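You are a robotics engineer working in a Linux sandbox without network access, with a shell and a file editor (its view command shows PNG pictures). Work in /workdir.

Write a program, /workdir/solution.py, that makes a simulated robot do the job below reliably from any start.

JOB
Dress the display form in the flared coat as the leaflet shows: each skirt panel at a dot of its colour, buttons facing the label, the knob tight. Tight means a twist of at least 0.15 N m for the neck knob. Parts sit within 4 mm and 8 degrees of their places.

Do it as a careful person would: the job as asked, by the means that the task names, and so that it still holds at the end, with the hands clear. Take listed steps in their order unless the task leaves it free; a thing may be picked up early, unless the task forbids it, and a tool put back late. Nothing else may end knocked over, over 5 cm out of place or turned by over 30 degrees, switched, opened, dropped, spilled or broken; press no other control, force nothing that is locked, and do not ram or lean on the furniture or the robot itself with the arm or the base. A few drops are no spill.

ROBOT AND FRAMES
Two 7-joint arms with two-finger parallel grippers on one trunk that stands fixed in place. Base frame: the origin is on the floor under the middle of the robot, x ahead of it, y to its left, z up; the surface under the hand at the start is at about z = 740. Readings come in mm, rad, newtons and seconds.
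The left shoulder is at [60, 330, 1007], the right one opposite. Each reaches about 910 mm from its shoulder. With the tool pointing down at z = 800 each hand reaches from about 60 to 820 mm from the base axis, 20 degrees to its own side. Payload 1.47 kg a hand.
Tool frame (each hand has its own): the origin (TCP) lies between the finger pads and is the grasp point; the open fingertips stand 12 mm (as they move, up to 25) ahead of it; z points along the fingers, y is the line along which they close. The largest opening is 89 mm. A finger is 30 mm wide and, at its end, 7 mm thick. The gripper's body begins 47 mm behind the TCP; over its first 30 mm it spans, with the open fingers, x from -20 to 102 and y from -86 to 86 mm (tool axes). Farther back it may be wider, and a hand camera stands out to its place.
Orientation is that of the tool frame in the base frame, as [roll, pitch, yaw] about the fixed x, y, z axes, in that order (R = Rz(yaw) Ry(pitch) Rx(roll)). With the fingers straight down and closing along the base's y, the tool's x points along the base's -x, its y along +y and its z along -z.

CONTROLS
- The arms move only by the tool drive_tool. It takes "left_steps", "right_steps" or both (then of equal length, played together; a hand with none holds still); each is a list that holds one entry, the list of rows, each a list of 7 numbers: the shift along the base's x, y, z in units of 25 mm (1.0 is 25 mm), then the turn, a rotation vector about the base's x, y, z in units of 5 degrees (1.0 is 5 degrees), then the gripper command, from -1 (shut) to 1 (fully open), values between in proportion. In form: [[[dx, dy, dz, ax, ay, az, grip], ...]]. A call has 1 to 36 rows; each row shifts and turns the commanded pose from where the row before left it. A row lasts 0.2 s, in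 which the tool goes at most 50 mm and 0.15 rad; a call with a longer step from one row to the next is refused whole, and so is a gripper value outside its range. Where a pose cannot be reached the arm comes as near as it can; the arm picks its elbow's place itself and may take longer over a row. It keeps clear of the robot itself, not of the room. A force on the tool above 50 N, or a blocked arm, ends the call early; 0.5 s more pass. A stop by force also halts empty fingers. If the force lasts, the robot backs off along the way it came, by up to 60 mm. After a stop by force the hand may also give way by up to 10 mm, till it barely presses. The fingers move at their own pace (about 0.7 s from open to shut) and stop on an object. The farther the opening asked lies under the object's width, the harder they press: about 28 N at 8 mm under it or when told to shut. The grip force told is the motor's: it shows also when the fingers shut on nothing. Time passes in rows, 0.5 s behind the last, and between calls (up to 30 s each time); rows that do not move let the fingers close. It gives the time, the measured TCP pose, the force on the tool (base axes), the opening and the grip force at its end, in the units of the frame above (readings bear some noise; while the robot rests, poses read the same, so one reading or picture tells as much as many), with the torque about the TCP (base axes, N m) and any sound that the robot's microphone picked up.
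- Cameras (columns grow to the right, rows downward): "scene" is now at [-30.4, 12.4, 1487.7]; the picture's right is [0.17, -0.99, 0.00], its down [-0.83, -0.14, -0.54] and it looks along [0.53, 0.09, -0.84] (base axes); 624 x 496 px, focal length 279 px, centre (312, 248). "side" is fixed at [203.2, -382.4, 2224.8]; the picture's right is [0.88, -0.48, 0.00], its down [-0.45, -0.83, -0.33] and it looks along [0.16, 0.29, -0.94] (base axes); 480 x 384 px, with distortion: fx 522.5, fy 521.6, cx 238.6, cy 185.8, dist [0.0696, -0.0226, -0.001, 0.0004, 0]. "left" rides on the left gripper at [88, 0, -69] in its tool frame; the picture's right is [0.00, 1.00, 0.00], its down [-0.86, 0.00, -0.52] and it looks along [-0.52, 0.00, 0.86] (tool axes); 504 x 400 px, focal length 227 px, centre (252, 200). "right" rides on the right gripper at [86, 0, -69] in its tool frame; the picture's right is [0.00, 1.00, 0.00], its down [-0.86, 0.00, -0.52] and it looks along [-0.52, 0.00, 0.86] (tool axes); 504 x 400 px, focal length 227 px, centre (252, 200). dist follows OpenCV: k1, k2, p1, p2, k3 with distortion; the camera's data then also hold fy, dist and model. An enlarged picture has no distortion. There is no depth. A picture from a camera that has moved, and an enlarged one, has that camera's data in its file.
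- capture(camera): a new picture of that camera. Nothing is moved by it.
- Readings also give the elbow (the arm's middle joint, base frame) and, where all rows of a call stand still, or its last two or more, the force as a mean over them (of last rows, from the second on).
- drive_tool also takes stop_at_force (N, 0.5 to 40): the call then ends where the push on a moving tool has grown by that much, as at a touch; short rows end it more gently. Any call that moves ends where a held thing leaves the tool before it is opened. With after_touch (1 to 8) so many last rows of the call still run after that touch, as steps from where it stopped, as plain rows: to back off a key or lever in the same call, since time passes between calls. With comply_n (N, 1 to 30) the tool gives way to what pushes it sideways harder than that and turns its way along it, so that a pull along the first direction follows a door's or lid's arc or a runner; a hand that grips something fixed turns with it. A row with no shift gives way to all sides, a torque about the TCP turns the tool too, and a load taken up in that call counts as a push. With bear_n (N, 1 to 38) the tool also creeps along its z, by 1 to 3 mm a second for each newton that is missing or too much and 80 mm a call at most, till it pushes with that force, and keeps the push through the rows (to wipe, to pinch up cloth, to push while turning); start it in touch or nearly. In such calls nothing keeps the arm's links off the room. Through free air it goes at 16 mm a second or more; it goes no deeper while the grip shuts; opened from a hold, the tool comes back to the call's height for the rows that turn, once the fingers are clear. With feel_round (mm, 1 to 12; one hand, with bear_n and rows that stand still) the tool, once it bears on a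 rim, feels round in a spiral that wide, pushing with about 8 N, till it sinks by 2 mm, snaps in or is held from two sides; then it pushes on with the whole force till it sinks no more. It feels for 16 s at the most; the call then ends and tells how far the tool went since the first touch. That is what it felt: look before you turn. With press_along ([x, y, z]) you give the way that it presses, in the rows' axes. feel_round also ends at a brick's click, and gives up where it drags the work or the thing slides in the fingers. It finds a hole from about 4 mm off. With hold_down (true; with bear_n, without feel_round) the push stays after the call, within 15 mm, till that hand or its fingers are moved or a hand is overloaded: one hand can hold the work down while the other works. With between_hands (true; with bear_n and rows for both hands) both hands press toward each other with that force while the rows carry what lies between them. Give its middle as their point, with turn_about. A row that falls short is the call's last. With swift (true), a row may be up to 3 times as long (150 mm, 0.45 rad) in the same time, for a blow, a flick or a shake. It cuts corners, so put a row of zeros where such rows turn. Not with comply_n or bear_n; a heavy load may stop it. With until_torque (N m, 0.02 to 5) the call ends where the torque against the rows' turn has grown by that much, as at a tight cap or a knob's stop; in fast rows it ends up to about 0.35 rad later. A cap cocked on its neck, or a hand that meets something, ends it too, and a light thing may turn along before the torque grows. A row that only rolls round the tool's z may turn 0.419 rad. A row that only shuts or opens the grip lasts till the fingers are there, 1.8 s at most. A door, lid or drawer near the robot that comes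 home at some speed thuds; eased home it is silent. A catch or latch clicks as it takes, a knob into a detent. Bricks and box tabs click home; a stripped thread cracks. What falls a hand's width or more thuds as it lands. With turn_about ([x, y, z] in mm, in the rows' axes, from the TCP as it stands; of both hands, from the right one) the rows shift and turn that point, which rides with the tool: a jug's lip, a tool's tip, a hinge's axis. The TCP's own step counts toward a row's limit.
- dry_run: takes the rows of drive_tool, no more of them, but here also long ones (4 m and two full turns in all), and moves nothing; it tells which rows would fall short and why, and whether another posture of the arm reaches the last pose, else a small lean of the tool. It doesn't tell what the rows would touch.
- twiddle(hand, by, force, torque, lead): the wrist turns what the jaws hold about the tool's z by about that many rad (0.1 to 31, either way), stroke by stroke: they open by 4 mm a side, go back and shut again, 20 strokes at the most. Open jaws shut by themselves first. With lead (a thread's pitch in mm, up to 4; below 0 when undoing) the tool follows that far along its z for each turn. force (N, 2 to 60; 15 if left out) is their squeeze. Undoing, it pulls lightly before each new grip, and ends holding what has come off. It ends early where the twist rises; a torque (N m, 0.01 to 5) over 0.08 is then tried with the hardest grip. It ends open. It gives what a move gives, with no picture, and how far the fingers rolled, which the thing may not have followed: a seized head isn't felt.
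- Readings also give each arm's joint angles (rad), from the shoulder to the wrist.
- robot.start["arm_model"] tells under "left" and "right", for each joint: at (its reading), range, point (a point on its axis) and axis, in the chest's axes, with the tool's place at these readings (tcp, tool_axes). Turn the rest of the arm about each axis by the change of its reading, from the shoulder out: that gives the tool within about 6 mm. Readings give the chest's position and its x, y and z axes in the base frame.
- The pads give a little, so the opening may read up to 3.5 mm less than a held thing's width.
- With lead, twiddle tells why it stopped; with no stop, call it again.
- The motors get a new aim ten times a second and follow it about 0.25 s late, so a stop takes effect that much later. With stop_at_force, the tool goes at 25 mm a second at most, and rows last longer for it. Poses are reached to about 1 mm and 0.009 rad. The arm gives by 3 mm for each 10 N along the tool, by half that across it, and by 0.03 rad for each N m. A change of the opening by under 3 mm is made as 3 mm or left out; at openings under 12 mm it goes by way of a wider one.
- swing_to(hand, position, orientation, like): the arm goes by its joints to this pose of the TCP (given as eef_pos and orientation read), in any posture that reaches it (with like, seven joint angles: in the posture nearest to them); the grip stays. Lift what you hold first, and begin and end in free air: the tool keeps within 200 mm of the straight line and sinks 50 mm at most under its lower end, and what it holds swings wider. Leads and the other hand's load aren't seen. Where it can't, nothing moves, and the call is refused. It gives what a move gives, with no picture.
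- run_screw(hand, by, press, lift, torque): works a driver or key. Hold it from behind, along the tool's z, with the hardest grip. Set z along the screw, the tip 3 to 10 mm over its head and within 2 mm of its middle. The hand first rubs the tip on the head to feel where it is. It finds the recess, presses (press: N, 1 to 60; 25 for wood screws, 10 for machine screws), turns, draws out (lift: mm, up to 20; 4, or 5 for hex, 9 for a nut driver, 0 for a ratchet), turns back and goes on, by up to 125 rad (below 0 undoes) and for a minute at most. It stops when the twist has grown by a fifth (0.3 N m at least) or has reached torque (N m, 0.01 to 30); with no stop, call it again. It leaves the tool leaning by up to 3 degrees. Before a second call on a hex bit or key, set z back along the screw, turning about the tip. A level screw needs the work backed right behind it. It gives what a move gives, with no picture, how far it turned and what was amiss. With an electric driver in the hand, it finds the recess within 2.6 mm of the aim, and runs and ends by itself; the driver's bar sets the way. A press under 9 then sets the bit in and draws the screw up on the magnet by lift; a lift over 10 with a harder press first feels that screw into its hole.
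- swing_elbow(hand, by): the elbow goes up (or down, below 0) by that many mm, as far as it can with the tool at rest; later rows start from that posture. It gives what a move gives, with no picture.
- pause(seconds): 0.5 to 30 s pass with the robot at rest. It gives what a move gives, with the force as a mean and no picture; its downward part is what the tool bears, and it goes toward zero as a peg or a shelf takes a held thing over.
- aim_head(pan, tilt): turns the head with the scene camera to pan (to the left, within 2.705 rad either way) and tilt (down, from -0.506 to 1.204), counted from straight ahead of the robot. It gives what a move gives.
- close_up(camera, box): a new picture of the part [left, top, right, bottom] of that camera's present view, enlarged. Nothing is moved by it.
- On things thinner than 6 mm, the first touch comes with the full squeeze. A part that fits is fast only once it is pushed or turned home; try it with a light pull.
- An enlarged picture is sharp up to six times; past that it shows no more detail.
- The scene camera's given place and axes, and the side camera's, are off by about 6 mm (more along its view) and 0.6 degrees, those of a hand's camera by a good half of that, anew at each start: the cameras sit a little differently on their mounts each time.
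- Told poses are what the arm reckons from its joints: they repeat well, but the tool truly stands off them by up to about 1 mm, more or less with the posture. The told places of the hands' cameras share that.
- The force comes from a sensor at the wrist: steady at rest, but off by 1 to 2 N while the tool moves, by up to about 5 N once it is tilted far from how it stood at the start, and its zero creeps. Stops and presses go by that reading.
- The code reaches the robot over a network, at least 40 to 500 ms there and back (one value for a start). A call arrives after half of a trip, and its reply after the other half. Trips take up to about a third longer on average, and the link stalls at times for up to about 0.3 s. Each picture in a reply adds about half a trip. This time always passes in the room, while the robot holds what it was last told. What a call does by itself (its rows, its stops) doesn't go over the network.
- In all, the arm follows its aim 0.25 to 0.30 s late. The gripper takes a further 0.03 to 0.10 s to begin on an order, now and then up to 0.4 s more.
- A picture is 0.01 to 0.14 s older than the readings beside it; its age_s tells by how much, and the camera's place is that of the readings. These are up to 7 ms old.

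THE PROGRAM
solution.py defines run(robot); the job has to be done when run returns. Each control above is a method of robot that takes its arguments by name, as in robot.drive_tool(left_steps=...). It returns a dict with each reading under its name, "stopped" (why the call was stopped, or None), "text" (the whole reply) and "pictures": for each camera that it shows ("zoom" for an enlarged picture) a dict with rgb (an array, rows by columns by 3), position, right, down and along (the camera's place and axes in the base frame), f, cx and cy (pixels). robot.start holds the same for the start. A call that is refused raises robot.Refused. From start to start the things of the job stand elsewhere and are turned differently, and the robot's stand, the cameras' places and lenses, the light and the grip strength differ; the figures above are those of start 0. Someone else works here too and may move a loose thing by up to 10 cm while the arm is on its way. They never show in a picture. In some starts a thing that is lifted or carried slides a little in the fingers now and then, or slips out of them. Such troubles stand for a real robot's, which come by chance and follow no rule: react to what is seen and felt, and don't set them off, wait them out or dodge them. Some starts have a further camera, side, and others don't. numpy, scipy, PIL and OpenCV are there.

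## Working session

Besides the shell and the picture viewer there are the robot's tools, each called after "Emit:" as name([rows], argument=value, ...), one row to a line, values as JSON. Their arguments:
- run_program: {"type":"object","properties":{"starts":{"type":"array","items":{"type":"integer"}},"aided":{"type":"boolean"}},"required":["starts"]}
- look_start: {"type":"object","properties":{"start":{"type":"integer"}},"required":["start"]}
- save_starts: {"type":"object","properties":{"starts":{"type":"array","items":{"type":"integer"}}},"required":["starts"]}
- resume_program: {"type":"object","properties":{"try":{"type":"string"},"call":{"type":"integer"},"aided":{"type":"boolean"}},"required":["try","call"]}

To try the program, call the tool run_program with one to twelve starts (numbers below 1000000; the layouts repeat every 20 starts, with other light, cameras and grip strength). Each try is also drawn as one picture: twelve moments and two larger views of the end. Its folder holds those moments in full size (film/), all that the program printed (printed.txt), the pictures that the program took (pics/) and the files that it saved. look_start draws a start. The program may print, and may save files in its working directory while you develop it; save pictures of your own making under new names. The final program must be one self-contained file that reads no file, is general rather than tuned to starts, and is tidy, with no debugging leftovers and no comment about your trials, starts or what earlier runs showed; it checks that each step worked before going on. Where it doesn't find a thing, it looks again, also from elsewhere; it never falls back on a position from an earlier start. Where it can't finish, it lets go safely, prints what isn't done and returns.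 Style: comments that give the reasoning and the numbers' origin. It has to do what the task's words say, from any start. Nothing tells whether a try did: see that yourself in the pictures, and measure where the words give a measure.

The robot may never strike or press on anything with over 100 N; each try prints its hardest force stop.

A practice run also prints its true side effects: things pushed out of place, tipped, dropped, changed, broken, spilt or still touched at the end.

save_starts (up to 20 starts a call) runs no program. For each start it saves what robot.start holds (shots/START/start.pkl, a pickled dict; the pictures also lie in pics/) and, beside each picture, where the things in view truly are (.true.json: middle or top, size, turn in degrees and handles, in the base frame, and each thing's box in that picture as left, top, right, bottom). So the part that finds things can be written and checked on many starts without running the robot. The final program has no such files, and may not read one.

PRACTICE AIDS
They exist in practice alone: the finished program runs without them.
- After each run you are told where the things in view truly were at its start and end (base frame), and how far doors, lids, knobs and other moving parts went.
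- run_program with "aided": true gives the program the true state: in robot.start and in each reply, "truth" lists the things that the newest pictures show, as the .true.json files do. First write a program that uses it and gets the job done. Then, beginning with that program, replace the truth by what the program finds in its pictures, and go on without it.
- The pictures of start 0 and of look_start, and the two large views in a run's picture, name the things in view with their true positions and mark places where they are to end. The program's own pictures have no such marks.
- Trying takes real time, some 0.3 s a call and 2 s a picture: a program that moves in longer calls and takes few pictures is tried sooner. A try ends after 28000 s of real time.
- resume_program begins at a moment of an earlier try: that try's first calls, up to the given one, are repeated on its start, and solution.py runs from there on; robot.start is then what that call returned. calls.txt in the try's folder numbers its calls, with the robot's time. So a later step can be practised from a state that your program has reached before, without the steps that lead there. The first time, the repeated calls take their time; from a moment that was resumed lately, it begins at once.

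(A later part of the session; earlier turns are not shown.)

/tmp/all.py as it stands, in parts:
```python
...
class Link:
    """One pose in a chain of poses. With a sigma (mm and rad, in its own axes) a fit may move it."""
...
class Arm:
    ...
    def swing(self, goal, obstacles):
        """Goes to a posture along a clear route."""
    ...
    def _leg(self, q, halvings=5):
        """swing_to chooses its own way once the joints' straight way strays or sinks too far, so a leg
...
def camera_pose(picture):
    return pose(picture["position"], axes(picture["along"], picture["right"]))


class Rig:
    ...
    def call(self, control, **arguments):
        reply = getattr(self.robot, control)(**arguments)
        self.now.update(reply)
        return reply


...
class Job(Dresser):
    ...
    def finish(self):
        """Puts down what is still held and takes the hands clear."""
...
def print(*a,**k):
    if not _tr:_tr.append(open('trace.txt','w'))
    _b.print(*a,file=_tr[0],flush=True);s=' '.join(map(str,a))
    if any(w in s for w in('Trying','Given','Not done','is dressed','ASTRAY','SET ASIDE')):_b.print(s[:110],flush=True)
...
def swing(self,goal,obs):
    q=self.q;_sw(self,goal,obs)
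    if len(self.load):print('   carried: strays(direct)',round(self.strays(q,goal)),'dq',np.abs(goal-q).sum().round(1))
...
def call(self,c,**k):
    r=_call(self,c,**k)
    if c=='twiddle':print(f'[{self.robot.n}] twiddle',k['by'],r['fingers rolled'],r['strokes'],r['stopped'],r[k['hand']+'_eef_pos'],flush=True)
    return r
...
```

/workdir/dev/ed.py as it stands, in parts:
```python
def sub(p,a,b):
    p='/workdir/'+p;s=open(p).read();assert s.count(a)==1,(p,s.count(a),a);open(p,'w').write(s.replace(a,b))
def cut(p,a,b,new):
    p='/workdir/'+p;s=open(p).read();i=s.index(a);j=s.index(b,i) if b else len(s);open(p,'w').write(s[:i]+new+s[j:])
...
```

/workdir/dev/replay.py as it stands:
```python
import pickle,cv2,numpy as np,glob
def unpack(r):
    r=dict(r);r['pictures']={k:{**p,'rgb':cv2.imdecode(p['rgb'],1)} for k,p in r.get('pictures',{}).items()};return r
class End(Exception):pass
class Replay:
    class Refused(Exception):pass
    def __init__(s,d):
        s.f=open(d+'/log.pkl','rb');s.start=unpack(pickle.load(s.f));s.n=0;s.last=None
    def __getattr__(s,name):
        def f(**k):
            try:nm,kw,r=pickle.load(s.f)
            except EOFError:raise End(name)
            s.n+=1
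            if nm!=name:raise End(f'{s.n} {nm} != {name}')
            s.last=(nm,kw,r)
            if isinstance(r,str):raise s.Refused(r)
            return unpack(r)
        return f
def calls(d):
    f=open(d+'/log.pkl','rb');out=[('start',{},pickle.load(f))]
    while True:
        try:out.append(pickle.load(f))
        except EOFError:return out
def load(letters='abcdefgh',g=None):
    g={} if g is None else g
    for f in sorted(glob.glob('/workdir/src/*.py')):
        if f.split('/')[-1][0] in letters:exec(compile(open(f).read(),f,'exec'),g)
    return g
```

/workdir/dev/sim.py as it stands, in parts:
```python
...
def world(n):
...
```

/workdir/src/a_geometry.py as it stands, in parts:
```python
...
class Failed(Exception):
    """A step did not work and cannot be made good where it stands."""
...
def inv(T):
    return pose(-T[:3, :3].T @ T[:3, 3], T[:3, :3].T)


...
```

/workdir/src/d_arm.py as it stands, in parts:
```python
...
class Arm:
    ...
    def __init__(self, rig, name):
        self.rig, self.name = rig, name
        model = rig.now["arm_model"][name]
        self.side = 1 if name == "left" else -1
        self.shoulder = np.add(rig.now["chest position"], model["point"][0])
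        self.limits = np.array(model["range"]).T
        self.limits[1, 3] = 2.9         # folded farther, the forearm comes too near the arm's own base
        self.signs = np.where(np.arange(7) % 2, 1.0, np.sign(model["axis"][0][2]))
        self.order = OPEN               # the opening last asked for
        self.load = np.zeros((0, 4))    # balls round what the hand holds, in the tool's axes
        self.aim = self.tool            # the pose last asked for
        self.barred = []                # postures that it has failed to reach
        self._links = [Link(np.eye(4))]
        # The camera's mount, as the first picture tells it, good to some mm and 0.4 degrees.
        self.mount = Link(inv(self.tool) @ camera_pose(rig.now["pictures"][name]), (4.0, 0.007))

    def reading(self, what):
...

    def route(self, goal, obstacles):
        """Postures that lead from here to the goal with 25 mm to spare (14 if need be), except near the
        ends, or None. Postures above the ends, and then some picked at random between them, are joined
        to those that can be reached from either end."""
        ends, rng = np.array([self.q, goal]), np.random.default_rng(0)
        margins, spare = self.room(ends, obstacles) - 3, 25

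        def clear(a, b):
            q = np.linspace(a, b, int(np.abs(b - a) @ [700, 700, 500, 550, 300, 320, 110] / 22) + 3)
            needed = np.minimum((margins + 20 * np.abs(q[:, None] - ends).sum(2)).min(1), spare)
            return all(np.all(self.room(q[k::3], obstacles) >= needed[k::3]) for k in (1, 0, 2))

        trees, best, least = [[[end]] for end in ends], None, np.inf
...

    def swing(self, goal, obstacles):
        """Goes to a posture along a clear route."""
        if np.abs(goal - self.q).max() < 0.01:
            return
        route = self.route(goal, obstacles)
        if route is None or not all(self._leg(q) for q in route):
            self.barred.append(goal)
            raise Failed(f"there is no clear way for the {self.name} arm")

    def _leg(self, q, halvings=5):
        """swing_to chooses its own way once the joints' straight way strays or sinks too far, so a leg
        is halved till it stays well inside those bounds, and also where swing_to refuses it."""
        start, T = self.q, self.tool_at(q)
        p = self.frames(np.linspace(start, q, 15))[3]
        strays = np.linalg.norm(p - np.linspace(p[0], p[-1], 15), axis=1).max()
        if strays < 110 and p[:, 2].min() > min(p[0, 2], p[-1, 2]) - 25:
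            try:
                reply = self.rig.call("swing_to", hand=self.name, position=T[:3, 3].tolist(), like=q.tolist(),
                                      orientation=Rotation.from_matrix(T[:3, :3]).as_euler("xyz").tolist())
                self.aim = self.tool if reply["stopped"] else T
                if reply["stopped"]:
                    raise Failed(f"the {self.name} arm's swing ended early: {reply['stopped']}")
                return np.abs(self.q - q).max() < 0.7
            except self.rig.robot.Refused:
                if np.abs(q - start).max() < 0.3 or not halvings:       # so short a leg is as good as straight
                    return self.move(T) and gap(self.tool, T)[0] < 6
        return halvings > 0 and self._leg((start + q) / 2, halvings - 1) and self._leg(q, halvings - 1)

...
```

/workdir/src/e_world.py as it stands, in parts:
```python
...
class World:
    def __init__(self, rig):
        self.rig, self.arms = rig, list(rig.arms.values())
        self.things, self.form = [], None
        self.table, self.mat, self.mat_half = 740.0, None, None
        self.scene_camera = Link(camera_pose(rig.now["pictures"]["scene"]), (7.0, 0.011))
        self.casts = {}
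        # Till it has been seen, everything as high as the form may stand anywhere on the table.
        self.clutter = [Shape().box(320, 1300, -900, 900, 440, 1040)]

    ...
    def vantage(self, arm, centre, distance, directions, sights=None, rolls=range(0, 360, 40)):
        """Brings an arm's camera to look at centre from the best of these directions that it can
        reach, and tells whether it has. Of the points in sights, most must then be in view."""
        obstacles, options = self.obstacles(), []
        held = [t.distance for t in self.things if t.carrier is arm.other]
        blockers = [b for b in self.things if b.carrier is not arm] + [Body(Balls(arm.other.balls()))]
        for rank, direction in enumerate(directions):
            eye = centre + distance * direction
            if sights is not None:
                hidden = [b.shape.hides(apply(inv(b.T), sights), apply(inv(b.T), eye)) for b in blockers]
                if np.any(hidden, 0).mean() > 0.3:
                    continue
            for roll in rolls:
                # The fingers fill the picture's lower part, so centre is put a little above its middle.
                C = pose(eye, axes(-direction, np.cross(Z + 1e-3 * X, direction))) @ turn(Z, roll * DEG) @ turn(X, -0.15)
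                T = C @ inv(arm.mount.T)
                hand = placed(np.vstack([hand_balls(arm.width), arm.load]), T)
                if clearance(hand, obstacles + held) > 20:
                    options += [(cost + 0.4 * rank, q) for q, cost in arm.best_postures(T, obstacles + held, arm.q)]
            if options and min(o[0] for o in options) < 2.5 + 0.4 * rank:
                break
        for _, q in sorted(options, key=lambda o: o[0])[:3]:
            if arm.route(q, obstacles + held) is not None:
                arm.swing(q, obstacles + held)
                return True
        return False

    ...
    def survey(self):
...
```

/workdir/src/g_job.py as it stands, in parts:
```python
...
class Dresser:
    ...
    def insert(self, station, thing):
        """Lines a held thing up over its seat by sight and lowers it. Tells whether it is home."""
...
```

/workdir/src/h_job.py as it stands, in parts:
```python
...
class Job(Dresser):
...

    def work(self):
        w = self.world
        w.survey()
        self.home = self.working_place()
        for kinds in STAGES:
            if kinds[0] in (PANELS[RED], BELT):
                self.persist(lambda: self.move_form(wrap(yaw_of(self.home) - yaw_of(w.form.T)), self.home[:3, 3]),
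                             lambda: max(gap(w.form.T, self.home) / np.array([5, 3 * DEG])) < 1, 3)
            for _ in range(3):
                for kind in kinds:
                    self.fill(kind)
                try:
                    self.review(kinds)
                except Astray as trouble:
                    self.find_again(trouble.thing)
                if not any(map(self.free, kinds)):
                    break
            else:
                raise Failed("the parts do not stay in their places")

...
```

```bash
cd /workdir; cat > /tmp/scan.py <<'E'
import sys,glob;sys.path.insert(0,'/workdir/dev')
from replay import *
np.set_printoptions(precision=2,suppress=True,linewidth=200)
import pickle
rows=[]
for d in sorted(glob.glob('/workdir/runs/02[0-9]_start*')):
    try:C=calls(d)
    except Exception as e:continue
    q={h:np.array(C[0][2][h+'_joint angles']) for h in('left','right')}
    for i,(n,k,r) in enumerate(C):
        if n=='swing_to':
            h=k['hand'];like=np.array(k['like'])
            got=None if isinstance(r,str) else np.array(r[h+'_joint angles'])
            rows.append((d[14:],i,h,q[h],like,got,r if isinstance(r,str) else r['stopped']))
        if not isinstance(r,str):
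            for h in q:
                if h+'_joint angles' in r:q[h]=np.array(r[h+'_joint angles'])
pickle.dump(rows,open('/tmp/swings.pkl','wb'))
print(len(rows), C[0][2]['arm_model']['left']['range'])
for d,i,h,q0,like,got,s in rows:
    if got is None:print(d,i,h,q0,like,'REFUSED',s[:150])
    elif np.abs(got-like).max()>0.35:print(d,i,h,q0,like,got,s)
E
python3 /tmp/scan.py | cut -c1-330
```

```text
4054 [[-3.05433, 3.05433], [-2.02458, 2.05949], [-3.05433, 3.05433], [-0.05236, 3.15905], [-3.05433, 3.05433], [-1.65806, 3.10669], [-3.05433, 3.05433]]
021_start0 69 left [-1.12  0.35  0.65  2.26  0.68  1.81  0.23] [-0.71  0.97  1.05  2.76  1.27  2.   -1.39] REFUSED it found no way there; nothing moved
021_start0 70 left [-1.12  0.35  0.65  2.26  0.68  1.81  0.23] [-0.92  0.66  0.85  2.51  0.97  1.9  -0.58] REFUSED it found no way there; nothing moved
021_start0 73 left [-0.92  0.67  0.86  2.51  0.97  1.9  -0.57] [-0.71  0.97  1.05  2.76  1.27  2.   -1.39] [-0.22  0.57  0.68  2.73  1.39  2.47 -1.51] None
021_start0 110 left [-0.33  0.38  0.41  2.4   1.17  1.98  0.18] [-0.55  0.13  1.12  2.92  2.29  1.82 -1.35] REFUSED it found no way there; nothing moved
021_start0 112 left [-0.41  0.25  0.74  2.67  1.74  1.91 -0.59] [-0.55  0.13  1.12  2.92  2.29  1.82 -1.35] REFUSED it found no way there; nothing moved
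021_start0 114 left [-0.44  0.18  0.9   2.8   2.02  1.88 -0.96] [-0.55  0.13  1.12  2.92  2.29  1.82 -1.35] REFUSED it found no way there; nothing moved
021_start0 116 left [-0.47  0.15  0.98  2.86  2.16  1.86 -1.15] [-0.55  0.13  1.12  2.92  2.29  1.82 -1.35] REFUSED it found no way there; nothing moved
021_start0 152 left [-0.68  0.31  0.48  2.39  0.88  1.83 -0.18] [-0.59  0.96  0.96  2.76  1.25  2.01 -1.36] REFUSED it found no way there; nothing moved
021_start0 153 left [-0.68  0.31  0.48  2.39  0.88  1.83 -0.18] [-0.63  0.63  0.72  2.57  1.06  1.92 -0.77] REFUSED it found no way there; nothing moved
021_start0 156 left [-0.62  0.63  0.71  2.57  1.06  1.93 -0.78] [-0.59  0.96  0.96  2.76  1.25  2.01 -1.36] [-0.13  0.63  0.62  2.73  1.35  2.42 -1.48] None
021_start0 170 right [ 0.57  0.2  -0.62  1.21  0.07  1.77 -0.74] [ 0.69 -0.32 -1.92  1.66  0.55  1.81  0.73] REFUSED it found no way there; nothing moved
021_start0 172 right [ 0.61 -0.07 -1.25  1.44  0.3   1.79 -0.  ] [ 0.69 -0.32 -1.92  1.66  0.55  1.81  0.73] REFUSED it found no way there; nothing moved
023_start20 73 left [-1.5   0.82  2.34  2.77 -1.01  1.35  0.17] [-1.    0.75  1.86  2.85 -2.13  1.44  2.29] REFUSED it found no way there; nothing moved
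023_start20 179 left [ 1.99 -0.46 -1.75  2.34  2.6  -0.78  2.2 ] [ 2.5   0.64 -1.91  2.68  2.75  0.09 -1.12] REFUSED it found no way there; nothing moved
023_start20 180 left [ 1.99 -0.46 -1.75  2.34  2.6  -0.78  2.2 ] [ 2.25  0.09 -1.83  2.51  2.67 -0.35  0.54] REFUSED it found no way there; nothing moved
023_start20 183 left [ 2.19  0.09 -1.77  2.51  2.66 -0.35  0.56] [ 2.5   0.64 -1.91  2.68  2.75  0.09 -1.12] REFUSED it found no way there; nothing moved
023_start20 260 left [-0.64  1.19  1.54  0.78 -0.98  1.8   0.04] [-0.57  1.06  2.07  1.24 -1.1   1.66 -0.22] [-0.72  0.76  1.75  1.28 -0.67  1.42 -0.38] None
023_start23 297 left [ 0.9   1.08 -0.41  0.86  0.53  1.18  2.1 ] [ 0.95  0.49 -0.34  1.35  0.02  2.09 -1.63] [ 0.74  0.55 -0.25  1.36  0.39  1.79 -0.95] stopped (left hand): the held thing left the tool; the commanded pose is now the measured one
023_start25 98 right [ 1.13  0.89 -0.03  1.11 -0.01  1.22  2.69] [ 1.5   0.06 -0.66  2.24  1.86  1.1  -2.53] REFUSED it found no way there; nothing moved
023_start25 132 right [0.78 0.7  0.23 1.58 0.16 0.55 2.38] [ 0.83  0.62  0.23  1.1  -0.28  1.11 -0.39] REFUSED it found no way there; nothing moved
023_start25 305 left [ 1.02  1.29 -1.11  0.75  1.21  1.42  1.91] [ 0.74  0.29 -0.27  1.74  1.58  0.96 -1.86] REFUSED it found no way there; nothing moved
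023_start37 115 right [ 0.97  1.11 -0.45  0.88  0.82  1.02  2.  ] [ 1.09  0.5  -0.29  1.67  0.81  0.54 -1.52] REFUSED it found no way there; nothing moved
023_start37 163 left [ 0.27  0.18 -0.04  2.27  0.14  0.68 -1.44] [ 0.01 -0.07  0.34  2.73  0.42 -0.28 -0.54] REFUSED it found no way there; nothing moved
024_start41 49 left [-0.1   1.12  0.1   0.71  0.    1.32 -1.63] [-0.15  1.07 -0.    0.64  0.47  1.62 -1.02] REFUSED it found no way there; nothing moved
024_start41 75 left [-0.36  0.55  0.34  1.73 -0.11  0.89 -1.57] [ 0.13  0.08 -0.19  2.39  0.29 -0.15 -0.43] REFUSED it found no way there; nothing moved
024_start41 78 left [ 0.1   0.08 -0.14  2.39  0.38 -0.15 -0.5 ] [ 0.67 -0.   -0.25  2.65  0.52 -0.55  0.07] [ 0.31 -0.    0.12  2.64  0.52 -0.55  0.07] None
024_start41 163 left [-1.19  0.88  1.3   1.97 -0.9   1.07 -1.07] [-1.01  0.07  1.28  2.61 -2.42  1.21  2.33] REFUSED it found no way there; nothing moved
024_start41 221 right [ 0.75  0.03  0.15  2.54  0.57 -0.08 -0.75] [ 0.44  0.24  0.32  2.32  0.46 -0.6  -0.52] REFUSED it found no way there; nothing moved
024_start41 280 left [ 0.14  0.71  0.57  1.58 -0.28  0.85  2.32] [ 0.43  0.74  0.31  0.95 -1.28  1.16 -0.65] REFUSED it found no way there; nothing moved
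024_start41 357 right [ 0.05  0.89  0.39  0.68 -0.04  1.82  0.22] [ 0.4   0.94  0.51  1.25 -0.93  1.82  2.59] REFUSED it found no way there; nothing moved
024_start45 77 left [-0.84  0.32  1.16  2.3   2.81 -0.71  2.12] [-1.09  0.34  1.29  2.2   2.16 -0.13 -0.16] REFUSED it found no way there; nothing moved
024_start45 81 left [-1.18  0.83  1.52  2.08  2.2  -0.18  0.02] [-1.46  0.78  1.59  2.58  1.11  0.32 -2.33] REFUSED it found no way there; nothing moved
024_start45 277 right [-0.62  0.67  1.07  1.97 -0.66  0.89 -0.79] [-0.15 -0.31  1.12  1.89 -0.7   1.66  2.66] REFUSED it found no way there; nothing moved
024_start45 290 right [ 0.61  1.08  1.08  1.46 -1.7   2.09  2.41] [ 0.88  1.11  0.85  1.18 -1.83  2.16  2.11] REFUSED it found no way there; nothing moved
024_start45 292 right [ 0.77  1.08  0.92  1.31 -1.73  2.1   2.26] [ 0.88  1.11  0.85  1.18 -1.83  2.16  2.11] REFUSED it found no way there; nothing moved
024_start49 98 left [ 2.18 -0.43 -2.03  2.22 -0.45  0.76 -1.13] [ 2.64 -0.24 -1.74  2.41 -1.5   1.2   1.22] REFUSED it found no way there; nothing moved
024_start54 73 left [-1.63 -0.29  1.87  2.36  0.55  0.75 -1.73] [-1.16 -0.1   1.24  2.3   1.15  1.21 -1.58] REFUSED it found no way there; nothing moved
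024_start54 105 right [0.77 0.97 0.08 1.   0.07 1.05 2.35] [ 0.35 -0.15  0.49  2.17  0.17  0.65 -1.01] REFUSED it found no way there; nothing moved
024_start57 187 left [-0.61  0.46  1.1   2.19 -1.83  1.4   0.14] [-0.68  0.14  1.27  2.71 -2.95  1.81  1.18] REFUSED it found no way there; nothing moved
025_start68 227 left [ 1.06  0.83  0.03  1.2  -0.07  1.18  2.68] [ 0.68  0.62  0.9   1.71 -1.45  1.95  2.16] REFUSED it found no way there; nothing moved
025_start68 229 left [ 0.9   0.72  0.42  1.45 -0.73  1.55  2.41] [ 0.68  0.62  0.9   1.71 -1.45  1.95  2.16] REFUSED it found no way there; nothing moved
025_start68 231 left [ 0.82  0.66  0.61  1.58 -1.07  1.74  2.28] [ 0.68  0.62  0.9   1.71 -1.45  1.95  2.16] REFUSED it found no way there; nothing moved
025_start68 232 left [ 0.82  0.66  0.61  1.58 -1.07  1.74  2.28] [ 0.75  0.64  0.76  1.64 -1.26  1.84  2.22] REFUSED it found no way there; nothing moved
025_start68 235 left [ 0.85  0.63  0.6   1.61 -1.13  1.76  2.24] [ 1.16  0.52  0.2   1.68 -1.07  1.64  2.32] REFUSED it found no way there; nothing moved
025_start68 236 left [ 0.85  0.63  0.6   1.61 -1.13  1.76  2.24] [ 1.    0.57  0.4   1.64 -1.1   1.7   2.28] REFUSED it found no way there; nothing moved
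025_start68 266 left [ 0.32  0.81  1.11  1.54 -0.82  1.32  2.34] [ 0.43  1.25  1.55  1.66 -1.94  2.48  2.36] REFUSED it found no way there; nothing moved
025_start68 268 left [ 0.4   0.97  1.25  1.6  -1.31  1.84  2.34] [ 0.43  1.25  1.55  1.66 -1.94  2.48  2.36] REFUSED it found no way there; nothing moved
025_start68 270 left [ 0.43  1.04  1.33  1.63 -1.55  2.09  2.35] [ 0.43  1.25  1.55  1.66 -1.94  2.48  2.36] REFUSED it found no way there; nothing moved
025_start68 271 left [ 0.43  1.04  1.33  1.63 -1.55  2.09  2.35] [ 0.43  1.14  1.44  1.64 -1.75  2.29  2.36] REFUSED it found no way there; nothing moved
025_start68 350 right [-2.43  0.13  2.42  2.36 -1.16  0.4   0.26] [-2.37  0.77  2.2   2.74 -2.54 -0.02  2.01] REFUSED it found no way there; nothing moved
025_start68 457 right [ 1.38 -0.24 -1.64  1.85  0.58  1.76 -2.3 ] [ 1.18  0.32 -1.17  1.82  1.21  1.83 -2.17] REFUSED it found no way there; nothing moved
025_start68 577 right [-1.47 -0.49  1.44  1.73  0.94  1.61  2.6 ] [-0.66  0.55  1.66  1.66 -0.54  1.54  2.62] REFUSED it found no way there; nothing moved
025_start74 269 right [ 0.01  0.47  0.24  1.85 -0.04  0.81 -1.33] [ 0.79  0.16 -0.49  2.66 -0.07 -0.83  0.13] REFUSED it found no way there; nothing moved
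026_start63 75 left [ 0.51  0.65 -0.52  1.64  0.47  0.98 -1.77] [ 1.09 -0.31 -0.45  2.79 -1.77  1.18  2.24] REFUSED it found no way there; nothing moved
026_start63 235 left [-0.06 -0.09 -0.5   2.11  0.08  1.13 -0.78] [ 1.19  0.02 -1.05  2.48  0.15  0.66 -1.55] [ 0.63  0.01 -0.5   2.48  0.14  0.66 -1.54] None
026_start63 533 left [-0.28  1.04  0.82  1.06 -0.57  1.61 -2.71] [ 0.17  0.45  0.63  2.05 -1.93  1.25  2.24] REFUSED it found no way there; nothing moved
026_start63 624 left [ 0.22  0.67  0.86  1.89 -2.05  1.45  2.27] [-1.01  0.53  1.3   1.98 -0.43  1.37 -2.62] REFUSED it found no way there; nothing moved
026_start63 770 left [ 0.85  0.24 -0.78  2.21 -2.79 -0.37 -0.19] [-0.34  0.67  0.71  1.67 -0.57  0.67 -0.27] REFUSED it found no way there; nothing moved
026_start63 771 left [ 0.85  0.24 -0.78  2.21 -2.79 -0.37 -0.19] [ 0.25  0.45 -0.03  1.94 -1.68  0.15 -0.23] REFUSED it found no way there; nothing moved
026_start81 99 left [ 0.09  0.1   0.32  2.06 -0.21  1.03 -1.37] [ 0.42  1.2   0.87  0.93 -1.67  2.09  2.24] REFUSED it found no way there; nothing moved
026_start81 164 left [ 0.03  0.34 -0.12  2.04  0.18  0.78 -1.78] [ 0.8   0.12 -0.63  2.82  0.16 -0.5  -0.96] REFUSED it found no way there; nothing moved
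026_start81 251 left [-2.27 -1.08  2.53  0.9   0.47  1.33  1.98] [-2.57  0.1   2.91  2.5   1.89  0.77 -2.9 ] REFUSED it found no way there; nothing moved
026_start81 358 right [-0.11  1.3   0.62  0.73  0.32  1.12 -1.64] [ 0.09  1.04  1.22  0.65 -1.22  2.33  2.52] REFUSED it found no way there; nothing moved
026_start95 58 left [-2.06 -0.38  1.98  2.06 -2.61 -0.99  1.21] [ 0.1  -0.26  0.79  2.66 -1.81  0.64  2.11] REFUSED it found no way there; nothing moved
026_start95 179 left [-0.43  0.75  0.67  1.56 -0.42  0.99 -1.23] [-0.25 -0.25  0.73  2.58 -1.75  0.71  2.17] REFUSED it found no way there; nothing moved
026_start95 323 left [ 0.53  0.99  0.5   1.02 -0.49  1.3   2.57] [ 0.06  0.21  0.45  2.16  0.66  1.24 -2.67] REFUSED it found no way there; nothing moved
028_start101 78 left [ 0.04  0.14  0.06  2.17  0.55  0.2  -1.21] [ 0.51 -0.28 -0.28  2.61  1.22 -0.47 -0.84] REFUSED it found no way there; nothing moved
028_start101 259 left [ 0.21  1.18  0.95  0.87 -0.93  1.47  2.47] [-1.02  0.55  1.42  2.58 -0.35 -0.49 -0.56] REFUSED it found no way there; nothing moved
028_start101 501 left [-0.72  0.65  0.34  1.51 -0.54  0.28 -0.4 ] [-0.8   0.56  0.68  1.69 -2.2  -0.67  1.27] REFUSED it found no way there; nothing moved
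028_start101 503 left [-0.75  0.6   0.49  1.62 -1.28 -0.21  0.36] [-0.8   0.56  0.68  1.69 -2.2  -0.67  1.27] REFUSED it found no way there; nothing moved
028_start101 531 left [ 0.5   0.77 -0.45  0.69 -0.01  1.28  0.88] [ 0.59  0.76 -0.42  0.8   0.27  1.62  1.88] REFUSED it found no way there; nothing moved
028_start101 684 right [0.43 0.18 0.12 1.67 0.51 0.64 0.17] [-0.41 -0.01  0.06  1.71  0.26  1.12  0.09] [-0.06 -0.01 -0.3   1.71  0.26  1.12  0.08] None
028_start109 177 left [ 0.28  0.56  0.29  1.94  1.68 -1.4  -0.67] [ 0.7   0.53  0.4   2.32  1.33 -1.59 -0.52] REFUSED it found no way there; nothing moved
028_start115 71 left [-1.18  0.34  1.48  2.34  1.77 -0.17  0.21] [-1.51  0.3   1.73  2.58  0.97  0.59 -1.91] REFUSED it found no way there; nothing moved
028_start115 72 left [-1.18  0.34  1.48  2.34  1.77 -0.17  0.21] [-1.34  0.32  1.6   2.46  1.37  0.21 -0.85] REFUSED it found no way there; nothing moved
028_start115 341 left [ 0.58  0.89 -0.77  0.8   0.89  1.66  2.17] [ 0.63  0.96 -0.75  1.06  0.42  1.34  1.11] REFUSED it found no way there; nothing moved
028_start115 392 right [-0.46  0.47  0.87  2.05 -0.4   0.78 -0.95] [ 0.03  0.37  0.07  2.31 -1.36 -0.96  1.46] REFUSED it found no way there; nothing moved
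028_start115 394 right [-0.2   0.41  0.45  2.2  -0.78 -0.1   0.16] [ 0.03  0.37  0.07  2.31 -1.36 -0.96  1.46] REFUSED it found no way there; nothing moved
028_start115 484 left [-0.16  0.9   0.14  1.27 -0.73  0.69 -2.7 ] [ 0.35  0.94  0.53  0.8   0.1   1.16 -2.14] REFUSED it found no way there; nothing moved
028_start115 513 right [ 0.72  0.08 -0.47  2.19  1.16  0.67 -0.47] [ 2.41  0.17 -1.47  2.43  2.13 -0.48  1.84] REFUSED it found no way there; nothing moved
028_start115 515 right [ 1.48  0.11 -0.87  2.31  1.63  0.07  0.69] [ 2.41  0.17 -1.47  2.43  2.13 -0.48  1.84] REFUSED it found no way there; nothing moved
028_start115 539 left [ 0.16  0.78  1.2   0.82 -0.59  1.67  1.11] [-0.07  0.42  0.95  1.   -0.49  1.72 -1.93] REFUSED it found no way there; nothing moved
028_start117 315 right [-0.57  0.28  0.85  2.25 -0.2   0.69 -1.15] [ 0.38  0.71  0.72  1.57 -1.21  1.97  2.08] REFUSED it found no way there; nothing moved
028_start63 144 left [-0.06  0.2   0.19  2.23  0.07  0.7  -1.5 ] [-0.15 -0.02  0.76  2.4  -1.84  0.58  2.58] REFUSED it found no way there; nothing moved
028_start63 553 left [ 1.9  -0.41 -1.07  2.01 -1.78  0.92  1.65] [ 2.57 -0.82 -1.77  2.11  1.33  0.34 -2.39] REFUSED it found no way there; nothing moved
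028_start63 665 right [ 0.72  0.71 -0.06  0.56 -0.19  1.59 -2.47] [ 0.97  0.18 -0.56  1.3   0.57  1.39  0.35] REFUSED it found no way there; nothing moved
028_start63 666 right [ 0.72  0.71 -0.06  0.56 -0.19  1.59 -2.47] [ 0.84  0.45 -0.31  0.93  0.19  1.49 -1.06] REFUSED it found no way there; nothing moved
028_start63 669 right [ 0.84  0.45 -0.29  0.94  0.18  1.48 -1.06] [ 0.97  0.18 -0.56  1.3   0.57  1.39  0.35] REFUSED it found no way there; nothing moved
029_start125 14 left [-0.65  0.43  1.65  1.65 -0.34  1.34 -2.41] [-1.35  1.03  2.22  1.26 -0.17  1.38 -2.74] [ 1.65 -0.85 -1.09  1.26  0.15  1.38 -2.92] None
029_start134 30 right [-0.47  0.41  1.32  1.38 -0.24  1.56 -2.18] [-1.18  0.86  1.85  1.42 -0.01  1.49 -2.38] [-1.23  0.41  1.45  1.4   0.53  1.6  -2.73] None
```

```bash
cd /workdir; python3 - <<'E'
exec(open('/workdir/dev/ed.py').read())
cut(D,'    def swing(self, goal, obstacles):','    def _leg(self, q, halvings=5):','''    def swing(self, goal, obstacles):
        """Goes to a posture along a clear route. Where a leg on the way is refused or ends in another
        posture, a new route is planned from there."""
        for seed in range(3):
            if np.abs(goal - self.q).max() < 0.01:
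                return
            route = self.route(goal, obstacles, seed)
            if route is None:
                break
            if all(self._leg(q) for q in route[:-1]):
                if self._leg(goal):
                    return
                break
        self.barred.append(goal)
        raise Failed(f"there is no clear way for the {self.name} arm")

''')
sub(D,'def route(self, goal, obstacles):','def route(self, goal, obstacles, seed=0):')
sub(D,'np.array([self.q, goal]), np.random.default_rng(0)','np.array([self.q, goal]), np.random.default_rng(seed)')
sub(D,'''        # The camera's mount, as the first picture tells it, good to some mm and 0.4 degrees.
        self.mount = Link(inv(self.tool) @ camera_pose(rig.now["pictures"][name]), (4.0, 0.007))
''','''        self.told_mount = inv(self.tool) @ camera_pose(rig.now["pictures"][name])
        self.mount = Link(self.told_mount)      # where its camera sits on the tool
''')
sub(E,'''        self.scene_camera = Link(camera_pose(rig.now["pictures"]["scene"]), (7.0, 0.011))
''','''        # The cameras' told places are off by about this much (mm, rad), says the robot's description.
        self.scene_camera = Link(camera_pose(rig.now["pictures"]["scene"]), (7.0, 0.011))
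        for arm in self.arms:
            arm.mount = Link(arm.told_mount, (4.0, 0.007))
''')
sub(E,'''            if arm.route(q, obstacles + held) is not None:
                arm.swing(q, obstacles + held)
                return True
''','''            with suppress(Failed):
                arm.swing(q, obstacles + held)
                return True
''')
sub(H,'''    def work(self):
        w = self.world
        w.survey()
        self.home''','''    def look_round(self):
        """Surveys the table. If that fails, it begins afresh with the head turned another way."""
        for pan, tilt in ((0.0, 0.9), (0.2, 1.05)):
            try:
                return self.world.survey()
            except Failed as trouble:
                print(f"Looking again: {trouble}.")
            self.finish()
            self.rig.call("aim_head", pan=pan, tilt=tilt)
            self.rig.call("capture", camera="scene")
            self.world = World(self.rig)
        self.world.survey()

    def work(self):
        self.look_round()
        w = self.world
        self.home''')
E
sed -n 1,30p src/a_geometry.py; cat dev/ed.py; python3 - <<'E'
import pickle
for n in range(20):print(pickle.load(open(f'/workdir/shots/{n}/start.pkl','rb'))['head pan, tilt'],end=' ')
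E
```

```text
from collections import namedtuple

import cv2
import numpy as np
from scipy.spatial.transform import Rotation

# Lengths are in mm, angles in rad, and poses are 4 x 4 matrices in the base frame.
X, Y, Z = np.eye(3)
DEG = np.pi / 180
HANDS = ("left", "right")


class Failed(Exception):
    """A step did not work and cannot be made good where it stands."""


def unit(v):
    v = np.asarray(v, float)
    return v / (np.linalg.norm(v, axis=-1, keepdims=True) + 1e-12)


def pose(p=(0, 0, 0), R=None):
    T = np.eye(4)
    T[:3, 3] = p
    if R is not None:
        T[:3, :3] = R
    return T


def spin(rotvec):
def sub(p,a,b):
    p='/workdir/'+p;s=open(p).read();assert s.count(a)==1,(p,s.count(a),a);open(p,'w').write(s.replace(a,b))
def cut(p,a,b,new):
    p='/workdir/'+p;s=open(p).read();i=s.index(a);j=s.index(b,i) if b else len(s);open(p,'w').write(s[:i]+new+s[j:])
A,B,C,D,E,F,G,H=['src/'+n+'.py' for n in 'a_geometry b_vision c_parts d_arm e_world f_plan g_job h_job'.split()]
[0.171, 1.002] [0.117, 0.864] [0.131, 0.949] [0.166, 0.881] [-0.005, 0.878] [0.15, 0.949] [0.25, 0.913] [0.178, 1.023] [-0.108, 1.0] [-0.003, 0.895] [0.243, 0.911] [0.302, 0.983] [-0.066, 0.969] [-0.009, 1.0] [0.038, 0.939] [0.175, 0.967] [0.08, 0.887] [0.026, 0.866] [0.047, 0.997] [0.058, 0.925] 
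```

```bash
cd /workdir; cat src/b_vision.py
```

```text
# ---------------------------------------------------------------------------------------------
# Measuring: the edges of a known shape are laid over the edges in the pictures
# ---------------------------------------------------------------------------------------------

def ring(rx, z, ry=None, n=32, at=(0, 0), phase=0.0):
    a = phase + 2 * np.pi * np.arange(n) / n
    return np.column_stack([at[0] + rx * np.cos(a), at[1] + (ry or rx) * np.sin(a), np.full(n, z)])


def rectangle(x0, x1, y0, y1, z):
    return np.array([[x0, y0, z], [x1, y0, z], [x1, y1, z], [x0, y1, z]], float)


def tints(rgb):
    """log(R / G) and log(G / B), which shade leaves alone, and the brightness log(G)."""
    return np.log(rgb + 4.0) @ np.array([[1, 0, 0], [-1, 1, 1], [0, -1, 0]])


# The range of each colour's tints, with the camera's cast taken off so that the mat reads MAT_TINT.
RED, GOLD, BROWN, PALE, GREEN, ANY = range(6)
TINTS = np.array([(0.45, 3, -1, 0.28, 0, 9), (-0.2, 0.7, 0.56, 3, 0, 9), (0.17, 0.48, 0.2, 0.62, 0, 9),
                  (-0.04, 0.21, 0.0, 0.38, 4.2, 9), (-0.5, -0.07, -0.1, 0.35, 0, 9), (-9, 9, -9, 9, -9, 9)])
MAT_TINT = np.array([-0.155, 0.155, 4.45])


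class Shape:
    """Convex solids, which hide what lies behind them, and the edges that a camera can see."""

    def __init__(self):
        self.solids = []
        self.edges = np.zeros((0, 13))     # two ends, the normals of both sides, sharp or not
        self.hoops = []                    # each solid's rings of corners

    def _add_edges(self, a, b, n1, n2, sharp):
        self.edges = np.vstack([self.edges, np.column_stack([a, b, n1, n2, sharp])])

    def loft(self, *rings, soft=(), T=None):
        """A convex solid skinned over rings of points. The soft rings show only as its outline."""
        P = np.array(rings if T is None else [apply(T, r) for r in rings], float)
        Q, middle = np.roll(P, -1, 1), P.mean((0, 1))
        side = unit(np.cross(Q[1:] - P[:-1], P[1:] - Q[:-1]))
        side *= np.sign(np.sum(side * (P[:-1] + Q[1:] - 2 * middle), -1, keepdims=True))
        caps = [unit(np.cross(P[k], Q[k]).sum(0)) for k in (0, -1)]
        caps = [c * np.sign(c @ (P[k, 0] - middle)) for c, k in zip(caps, (0, -1))]
        normals = np.vstack([side.reshape(-1, 3), caps])
        points = P.reshape(-1, 3)
        self.solids.append((normals, (points @ normals.T).max(0), middle,
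                            np.linalg.norm(points - middle, axis=1).max()))
        self.hoops.append(P)
        bands = [np.tile(caps[0], (P.shape[1], 1)), *side, np.tile(caps[1], (P.shape[1], 1))]
        parts = [(P[k], Q[k], bands[k], bands[k + 1], k not in soft) for k in range(len(P))]
        parts += [(P[k], P[k + 1], side[k], np.roll(side[k], 1, 0), True) for k in range(len(P) - 1)]
        for a, b, n1, n2, hard in parts:
            self._add_edges(a, b, n1, n2, hard & (np.sum(n1 * n2, 1) < np.cos(28 * DEG)))
        return self

    def box(self, x0, x1, y0, y1, z0, z1, **how):
        return self.loft(rectangle(x0, x1, y0, y1, z0), rectangle(x0, x1, y0, y1, z1), **how)

    def line(self, points, normal, closed=True):
        """A painted border or the rim of a hole, on a face with this normal."""
        a, b = np.asarray(points, float), np.roll(points, -1, 0)
        if not closed:
            a, b = a[:-1], b[:-1]
        n = np.tile(unit(normal), (len(a), 1))
        self._add_edges(a, b, n, n, np.ones(len(a)))
        return self

    def skin(self, pitch):
        """Points all over the surface, about one in each cube of that pitch."""
        points = []
        for P in self.hoops:
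            hoops = [np.broadcast_to(P[0].mean(0), P[0].shape), *P, np.broadcast_to(P[-1].mean(0), P[0].shape)]
            for a, b in zip(hoops, hoops[1:]):
                band = np.linspace(a, b, int(1.5 * np.linalg.norm(b - a, axis=1).max() / pitch) + 2)
                beside = np.roll(band, 1, 1)
                count = int(1.5 * np.linalg.norm(beside - band, axis=2).max() / pitch) + 2
                points.append(np.linspace(band, beside, count).reshape(-1, 3))
        points = np.vstack(points)
        return points[np.unique(np.round(points / pitch) @ [1e8, 1e4, 1], return_index=True)[1]]

    def distance(self, points):
        """How far points lie outside the solids, at least: the farthest of a solid's planes."""
        least = np.full(points.shape[:-1], 500.0)
        for normals, offsets, middle, radius in self.solids:
            d = np.linalg.norm(points - middle, axis=-1) - radius
            near = d < 90
            d[near] = np.maximum(d[near], (points[near] @ normals.T - offsets).max(-1, initial=-99))
            least = np.minimum(least, d)
        return least

    def hides(self, points, eye):
        """Which points are hidden from the eye. Solids shrink a little so as not to hide their own edges."""
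        hidden = np.zeros(len(points), bool)
        near = passes(np.array([(*middle, radius) for _, _, middle, radius in self.solids]), points, eye)
        for k in np.flatnonzero(near.any(0)):
            normals, offsets, _, _ = self.solids[k]
            i = np.flatnonzero(near[:, k] & ~hidden)
            room, rate = offsets - 0.08 - points[i] @ normals.T, (eye - points[i]) @ normals.T
            t = room / np.where(np.abs(rate) < 1e-9, 1e-9, rate)
            enter = np.where(rate < -1e-9, t, 0).max(1, initial=0)
            hidden[i] = enter < np.where(rate >= -1e-9, t, 1).min(1, initial=1)
        return hidden


def passes(balls, points, eye):
    """For each point and each ball (centre, radius): whether the line of sight meets the ball."""
    centres, rays = balls[:, :3] - eye, points - eye
    length = np.linalg.norm(rays, axis=1, keepdims=True)
    along = rays @ centres.T / length
    t = np.clip(along, 0, length)
    return np.sum(centres ** 2, 1) - 2 * t * along + t * t < balls[:, 3] ** 2


class Balls:
    """The robot's own parts, as far as they block a camera's sight."""

    def __init__(self, balls):
        self.balls = balls

    def hides(self, points, eye):
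        centres, radii = self.balls[:, :3] - eye, self.balls[:, 3]
        distance, hidden = np.linalg.norm(centres, axis=1), np.zeros(len(points), bool)
        for i in range(0, len(points), 4000):
            # Only balls in the cone of these rays count, and not the one round the camera itself.
            rays = unit(points[i:i + 4000] - eye)
            axis = unit(rays.mean(0))
            cone = np.arccos(np.clip(rays @ axis, -1, 1)).max() + np.arcsin(np.minimum(radii / distance, 1))
            near = (np.arccos(np.clip(unit(centres) @ axis, -1, 1)) <= cone) & (distance > radii + 15)
            hidden[i:i + 4000] = passes(self.balls[near], points[i:i + 4000], eye).any(1)
        return hidden


class Link:
    """One pose in a chain of poses. With a sigma (mm and rad, in its own axes) a fit may move it."""

    def __init__(self, T, sigma=None):
        # The rotation is squared up, or rounding errors would grow from one fit to the next.
        self.prior = self.T = pose(T[:3, 3], spin(rotvec(T)))
        self.sigma = None if sigma is None else np.repeat(sigma, 6 // len(sigma)).astype(float)
        self.spread = self.sigma


def chained(links):
    T = np.eye(4)
    for link in links:
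        T = T @ link.T
    return T


class Body:
    def __init__(self, shape, *links):
        self.shape = shape
        self.links = [k if isinstance(k, Link) else Link(k) for k in links]

    @property
    def T(self):
        return chained(self.links)


class View:
    """A picture, the chain of poses that leads to its camera, and the bodies that may block its sight."""

    def __init__(self, picture, links, blockers=(), cast=(0, 0, 0)):
        self.rgb, self.cast = picture["rgb"], cast
        self.f = picture["f"]
        self.centre = np.array([picture["cx"], picture["cy"]]) - 0.5    # pixel centres at whole numbers
        self.size = np.array(self.rgb.shape[1::-1])
        self.links, self.blockers = list(links), list(blockers)
        # The square root evens out the grain between dark and light, and lifts edges in shadow.
        smooth = cv2.GaussianBlur(16 * np.sqrt(self.rgb.astype(np.float32) + 8), (0, 0), 0.9)
        self.gx = cv2.Scharr(smooth, -1, 1, 0) / 32
        self.gy = cv2.Scharr(smooth, -1, 0, 1) / 32
        self.grain = max(0.25, float(np.median(np.linalg.norm(self.gx, axis=2))))

    @property
    def T(self):
        return chained(self.links)

    def project(self, points):
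        c = apply(inv(self.T), points)
        return self.f * c[..., :2] / np.maximum(c[..., 2:], 1) + self.centre

    def scale(self, point):
        """Pixels to the millimetre at a point."""
        return self.f / np.linalg.norm(point - self.T[:3, 3])

    def inside(self, pixels, border=3):
        return np.all((pixels > border) & (pixels < self.size - 1 - border), -1)

    def blocked(self, points, but=None):
        hidden = np.zeros(len(points), bool)
        for other in self.blockers:
            if other is not but:
                back = inv(other.T)
                hidden |= other.shape.hides(apply(back, points), apply(back, self.T[:3, 3]))
        return hidden

    def sample(self, points, but=None):
        """The tints at these points, and which of the points the picture shows."""
        pixels = self.project(points)
        rgb = cv2.remap(self.rgb, pixels.astype(np.float32).reshape(len(points), -1, 2), None, cv2.INTER_LINEAR)
        seen = self.inside(pixels)
        seen[seen] = ~self.blocked(points[seen], but)
        return tints(rgb).reshape(points.shape) - self.cast, seen

    def surface(self, body, points):
        """The same for points on a body, given in its axes."""
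        tint, seen = self.sample(apply(body.T, points), body)
        return tint, seen & ~body.shape.hides(points, apply(inv(body.T), self.T[:3, 3]))

    def colours(self, points, but=None):
        """How well the picture shows each of the colours at these points, and which of them it shows."""
        tint, seen = self.sample(points, but)
        margins = [(np.minimum(tint - t[0::2], t[1::2] - tint) / [0.08, 0.08, 0.4]).min(-1) for t in TINTS]
        return np.clip(0.5 + np.stack(margins, -1), 0, 1).astype(np.float32), seen

    def outline(self, body, step=6.0):
        """Points every few pixels along the body's visible edges: in the body's axes, in the picture,
        and the edge's normal there."""
        T, e = body.T, body.shape.edges
        eye = apply(inv(T), self.T[:3, 3])
        sight = unit(eye - (e[:, :3] + e[:, 3:6]) / 2)
        f1, f2 = np.sum(sight * e[:, 6:9], 1), np.sum(sight * e[:, 9:12], 1)
        ids = np.flatnonzero(((f1 > 0) != (f2 > 0)) | ((e[:, 12] > 0) & (np.minimum(f1, f2) > 0.1)))
        span = self.project(apply(T, e[ids, 3:6])) - self.project(apply(T, e[ids, :3]))
        count = np.minimum(np.linalg.norm(span, axis=1) / step + ids * 0.618 % 1, 300).astype(int)
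        along = np.concatenate([np.zeros(0)] + [(np.arange(n) + 0.5) / n for n in count if n])
        ids, span = np.repeat(ids, count), np.repeat(span, count, 0)
        points = e[ids, :3] + along[:, None] * (e[ids, 3:6] - e[ids, :3])
        world = apply(T, points)
        pixels = self.project(world)
        keep = self.inside(pixels) & (apply(inv(self.T), world)[:, 2] > 20)
        if keep.any():
            keep[keep] = ~body.shape.hides(points[keep], eye)
            keep[keep] = ~self.blocked(world[keep], body)
        return points[keep], pixels[keep], unit(span[keep]) @ [[0, 1], [-1, 0]]

    def contrast(self, pixels, normals):
        """How strongly the colour changes across each edge point, as a mean along the edge."""
        shape, total = pixels.shape[:-1], 0
        normals = np.broadcast_to(normals, pixels.shape).reshape(shape[0], -1, 2).astype(np.float32)
        pixels = pixels.reshape(shape[0], -1, 2)
        for t in (-1.5, 0, 1.5):
            at = (pixels + t * normals[..., ::-1] * [1, -1]).astype(np.float32)
            total = total + (cv2.remap(self.gx, at, None, cv2.INTER_CUBIC) * normals[..., :1]
                             + cv2.remap(self.gy, at, None, cv2.INTER_CUBIC) * normals[..., 1:])
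        return np.linalg.norm(total / 3, axis=-1).reshape(shape)

    def clarity(self, contrast):
        """0 where there is only grain, near 1 at a plain edge."""
        return np.clip(1 - 1.5 * self.grain / (contrast + 1e-6), 0, 1) ** 2

    def edges_near(self, pixels, normals, reach):
        """The nearest clear edge on each normal: its pixel and its weight."""
        offsets = np.arange(-reach - 1, reach + 1.01, 0.5)
        c = self.contrast(pixels[:, None] + offsets[:, None] * normals[:, None], normals[:, None])
        peak = (c[:, 1:-1] >= c[:, :-2]) & (c[:, 1:-1] > c[:, 2:])
        merit = peak * self.clarity(c[:, 1:-1]) * c[:, 1:-1] ** 0.4 * np.exp(-(offsets[1:-1] / reach) ** 2)
        k, i = merit.argmax(1) + 1, np.arange(len(c))
        before, top, after = c[i, k - 1], c[i, k], c[i, k + 1]
        at = offsets[k] + 0.25 * np.clip((after - before) / (2 * top - before - after + 1e-9), -1, 1)
        return pixels + at[:, None] * normals, self.clarity(top) * peak[i, k - 1]


def fit(pairs, doubt=2.0, step=6.0, free=None):
    """Moves the free links till the bodies' edges lie on those of the pictures (Gauss-Newton with
    Tukey weights). pairs holds (view, body). The search for edges narrows from doubt (mm) to two
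    pixels. Gives for each pair the share of its edge points that found an edge, and their number."""
    free = free or list({id(k): k for view, body in pairs for k in view.links + body.links
                         if k.sigma is not None}.values())
    column = {id(k): 6 * i for i, k in enumerate(free)}
    firmness = np.concatenate([k.sigma for k in free]) ** -2.0
    for reach_mm in (*np.geomspace(doubt, 0.4, 3 + int(doubt ** 0.7)), 0):
        matches = []
        for view, body in pairs:
            points, pixels, normals = view.outline(body, step)
            if len(points):
                reach = np.clip(np.ceil(reach_mm * view.scale(apply(body.T, points.mean(0)))), 2, 30)
                matches.append((points, normals, reach, *view.edges_near(pixels, normals, reach)))
            else:
                matches.append(None)
        for cut in (1.6, 1.2, 0.9, 0.8):
            H = np.diag(firmness)
            g = -firmness * np.concatenate([twist(inv(k.prior) @ k.T) for k in free])
            report = []
            for (view, body), match in zip(pairs, matches):
                if match is None:
                    report.append((0.0, 0))
                    continue
                points, normals, reach, found, weight = match
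                world, camera = apply(body.T, points), view.T
                c = apply(inv(camera), world)
                miss = np.sum((found - view.project(world)) * normals, 1)
                slope = np.column_stack([normals, -np.sum(normals * c[:, :2], 1) / c[:, 2]])
                slope = (slope * view.f / c[:, 2:]) @ camera[:3, :3].T
                J = np.zeros((len(points), len(g)))
                for sign, links in ((1, body.links), (-1, view.links)):
                    F = np.eye(4)
                    for k in links:
                        F = F @ k.T
                        if id(k) in column:
                            s = sign * slope @ F[:3, :3]
                            J[:, column[id(k)]:column[id(k)] + 6] += np.hstack(
                                [s, np.cross(apply(inv(F), world), s)])
                # An edge point is good to about 0.7 px, and the shapes to about 0.2 mm.
                variance = 0.7 ** 2 + (0.2 * view.f / c[:, 2]) ** 2
                w = weight * np.clip(1 - (miss / (cut * reach)) ** 2, 0, 1) ** 2 / variance
                H += J.T @ (J * w[:, None])
                g += J.T @ (w * miss)
                report.append((float(np.mean((np.abs(miss) < 1.3) & (weight > 0.3))), len(points)))
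            for k, d in zip(free, np.linalg.solve(H, g).reshape(-1, 6)):
                k.T = k.T @ pose(d[:3], spin(d[3:]))
    for k, spread in zip(free, np.sqrt(np.diag(np.linalg.inv(H))).reshape(-1, 6)):
        k.spread = spread
    return report


def slide(view, body, link, doubt, step=5.0):
    """Finds the shift in the picture, up to doubt (mm), at which the body's edges agree best with it,
    and moves link by that much. This brings a rough guess into the range of fit."""
    points, pixels, normals = view.outline(body, step)
    if len(points) < 10:
        return
    pick = np.linspace(0, len(points) - 1, min(len(points), 260)).astype(int)
    pixels, normals, best = pixels[pick], normals[pick], np.zeros(2)
    reach = doubt * view.scale(apply(body.T, points.mean(0)))
    for half, pitch in ((reach, max(1.5, reach / 20)), (2.0, 0.5)):
        line = np.arange(-half, half + 0.01, pitch)
        grid = best + np.stack(np.meshgrid(line, line), -1).reshape(-1, 2)
        c = view.contrast(pixels[:, None] + grid, normals[:, None])
        best = grid[np.argmax((view.clarity(c) * np.minimum(c, 12) ** 0.5).mean(0))]
    depth = apply(inv(view.T), apply(body.T, points))[:, 2]
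    displace(view, body, link, view.T[:3, :3] @ np.r_[best / view.f / np.mean(1 / depth), 0])


def displace(view, body, link, move):
    """Shifts the body relative to the view by moving a link of either."""
    links, sign = (body.links, 1) if link in body.links else (view.links, -1)
    frame = chained(links[:links.index(link) + 1])
    link.T = link.T @ pose(sign * frame[:3, :3].T @ move)


def home_in(view, body, link, doubt):
    """Lays a large body on a picture by moving one link. Parallel edges can trap a fit that starts at
    the wrong distance, so it starts at several. Gives the share of the edges that were found."""
    start, ray, tries = link.T, unit(body.T[:3, 3] - view.T[:3, 3]), []
    for depth in np.linspace(-doubt, doubt, 2 * int(doubt / 7) + 1):
        link.T = start
        displace(view, body, link, depth * ray)
        slide(view, body, link, doubt)
        tries.append((fit([(view, body)], 3, free=[link])[0][0], link.T))
    share, link.T = max(tries, key=lambda t: t[0])
    return share


def survey_grid(centre, count, pitch):
    line = pitch * np.arange(-count, count + 1)
    return centre + np.stack([*np.meshgrid(line, line, indexing="ij"), np.zeros((len(line),) * 2)], -1)


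def colour_search(view, kind, centre, half):
    """Finds a kind of thing by its colours, within half (mm) of a spot on the ground. The picture is
    laid flat on the ground, and so is the thing's painted likeness as the camera would see it in
    each way that it can lie. Gives (score, pose) for the best place and turn of each."""
    pitch, eye = 2.5, view.T[:3, 3]

    def flat(points):
        on_ground = eye + (points - eye) * (centre[2] - eye[2]) / np.minimum(points[:, 2:] - eye[2], -30)
        return np.round((on_ground - centre)[:, :2] / pitch).astype(int)

    n, stamps = int(half / pitch), []
    for rest in kind.rests:
        upward = np.argsort(apply(rest, kind.skin)[:, 2])
        period = kind.period if rest[2, 2] > 0.99 or rest[2, 2] < -0.99 else 2 * np.pi
        for yaw in np.linspace(0, period, int(period * kind.radius / 9) + 1, endpoint=False):
            T = pose(centre) @ turn(Z, yaw) @ rest
            stamps.append((T, upward))
    reach = max(np.abs(flat(apply(T, kind.skin[::7]))).max() for T, _ in stamps) + 10
    if reach > 250:
        return []
    likeness, seen = view.colours(survey_grid(centre, n + reach, pitch))
    if any((likeness[..., c][seen] > 0.7).sum() < 8 for c in kind.marks):
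        return []
    likeness[~seen] = 0.25
    around = np.where(seen, 1 - 0.75 * likeness[..., kind.main], 0.6).astype(np.float32)
    found = []
    for T, upward in stamps:
        spots = flat(apply(T, kind.skin[upward]))
        low = spots.min(0) - 3
        stamp = np.full(spots.max(0) - low + 4, 255, np.uint8)
        stamp[tuple((spots - low).T)] = kind.colours[upward]
        body = cv2.morphologyEx(np.uint8(stamp != 255), cv2.MORPH_CLOSE, np.ones((2, 2)))
        rim = cv2.dilate(body, np.ones((7, 7))) - cv2.dilate(body, np.ones((3, 3)))
        (i, j), (h, w) = low + reach, stamp.shape
        total, weights = 0, 0
        for image, mask in [(likeness[..., c], stamp == c) for c in range(ANY)] + [(around, rim)]:
            if mask.sum() > 5:
                mean = cv2.matchTemplate(image[i:i + h + 2 * n, j:j + w + 2 * n], np.float32(mask / mask.sum()), cv2.TM_CCORR)
                total, weights = total + mask.sum() ** 0.3 * np.log(np.maximum(mean, 0.02)), weights + mask.sum() ** 0.3
        score = np.exp(total / weights)
        # What stands above the ground moves farther in the flattened picture than the thing does.
        step = pitch * (1 - 1.3 * (apply(T, kind.middle) - centre)[2] / (eye - centre)[2])
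        for u, v in np.argwhere((score > 0.4) & (score == cv2.dilate(score, np.ones((9, 9))))):
            found.append((float(score[u, v]), shift((u - n) * step, (v - n) * step) @ T))
    return found
```

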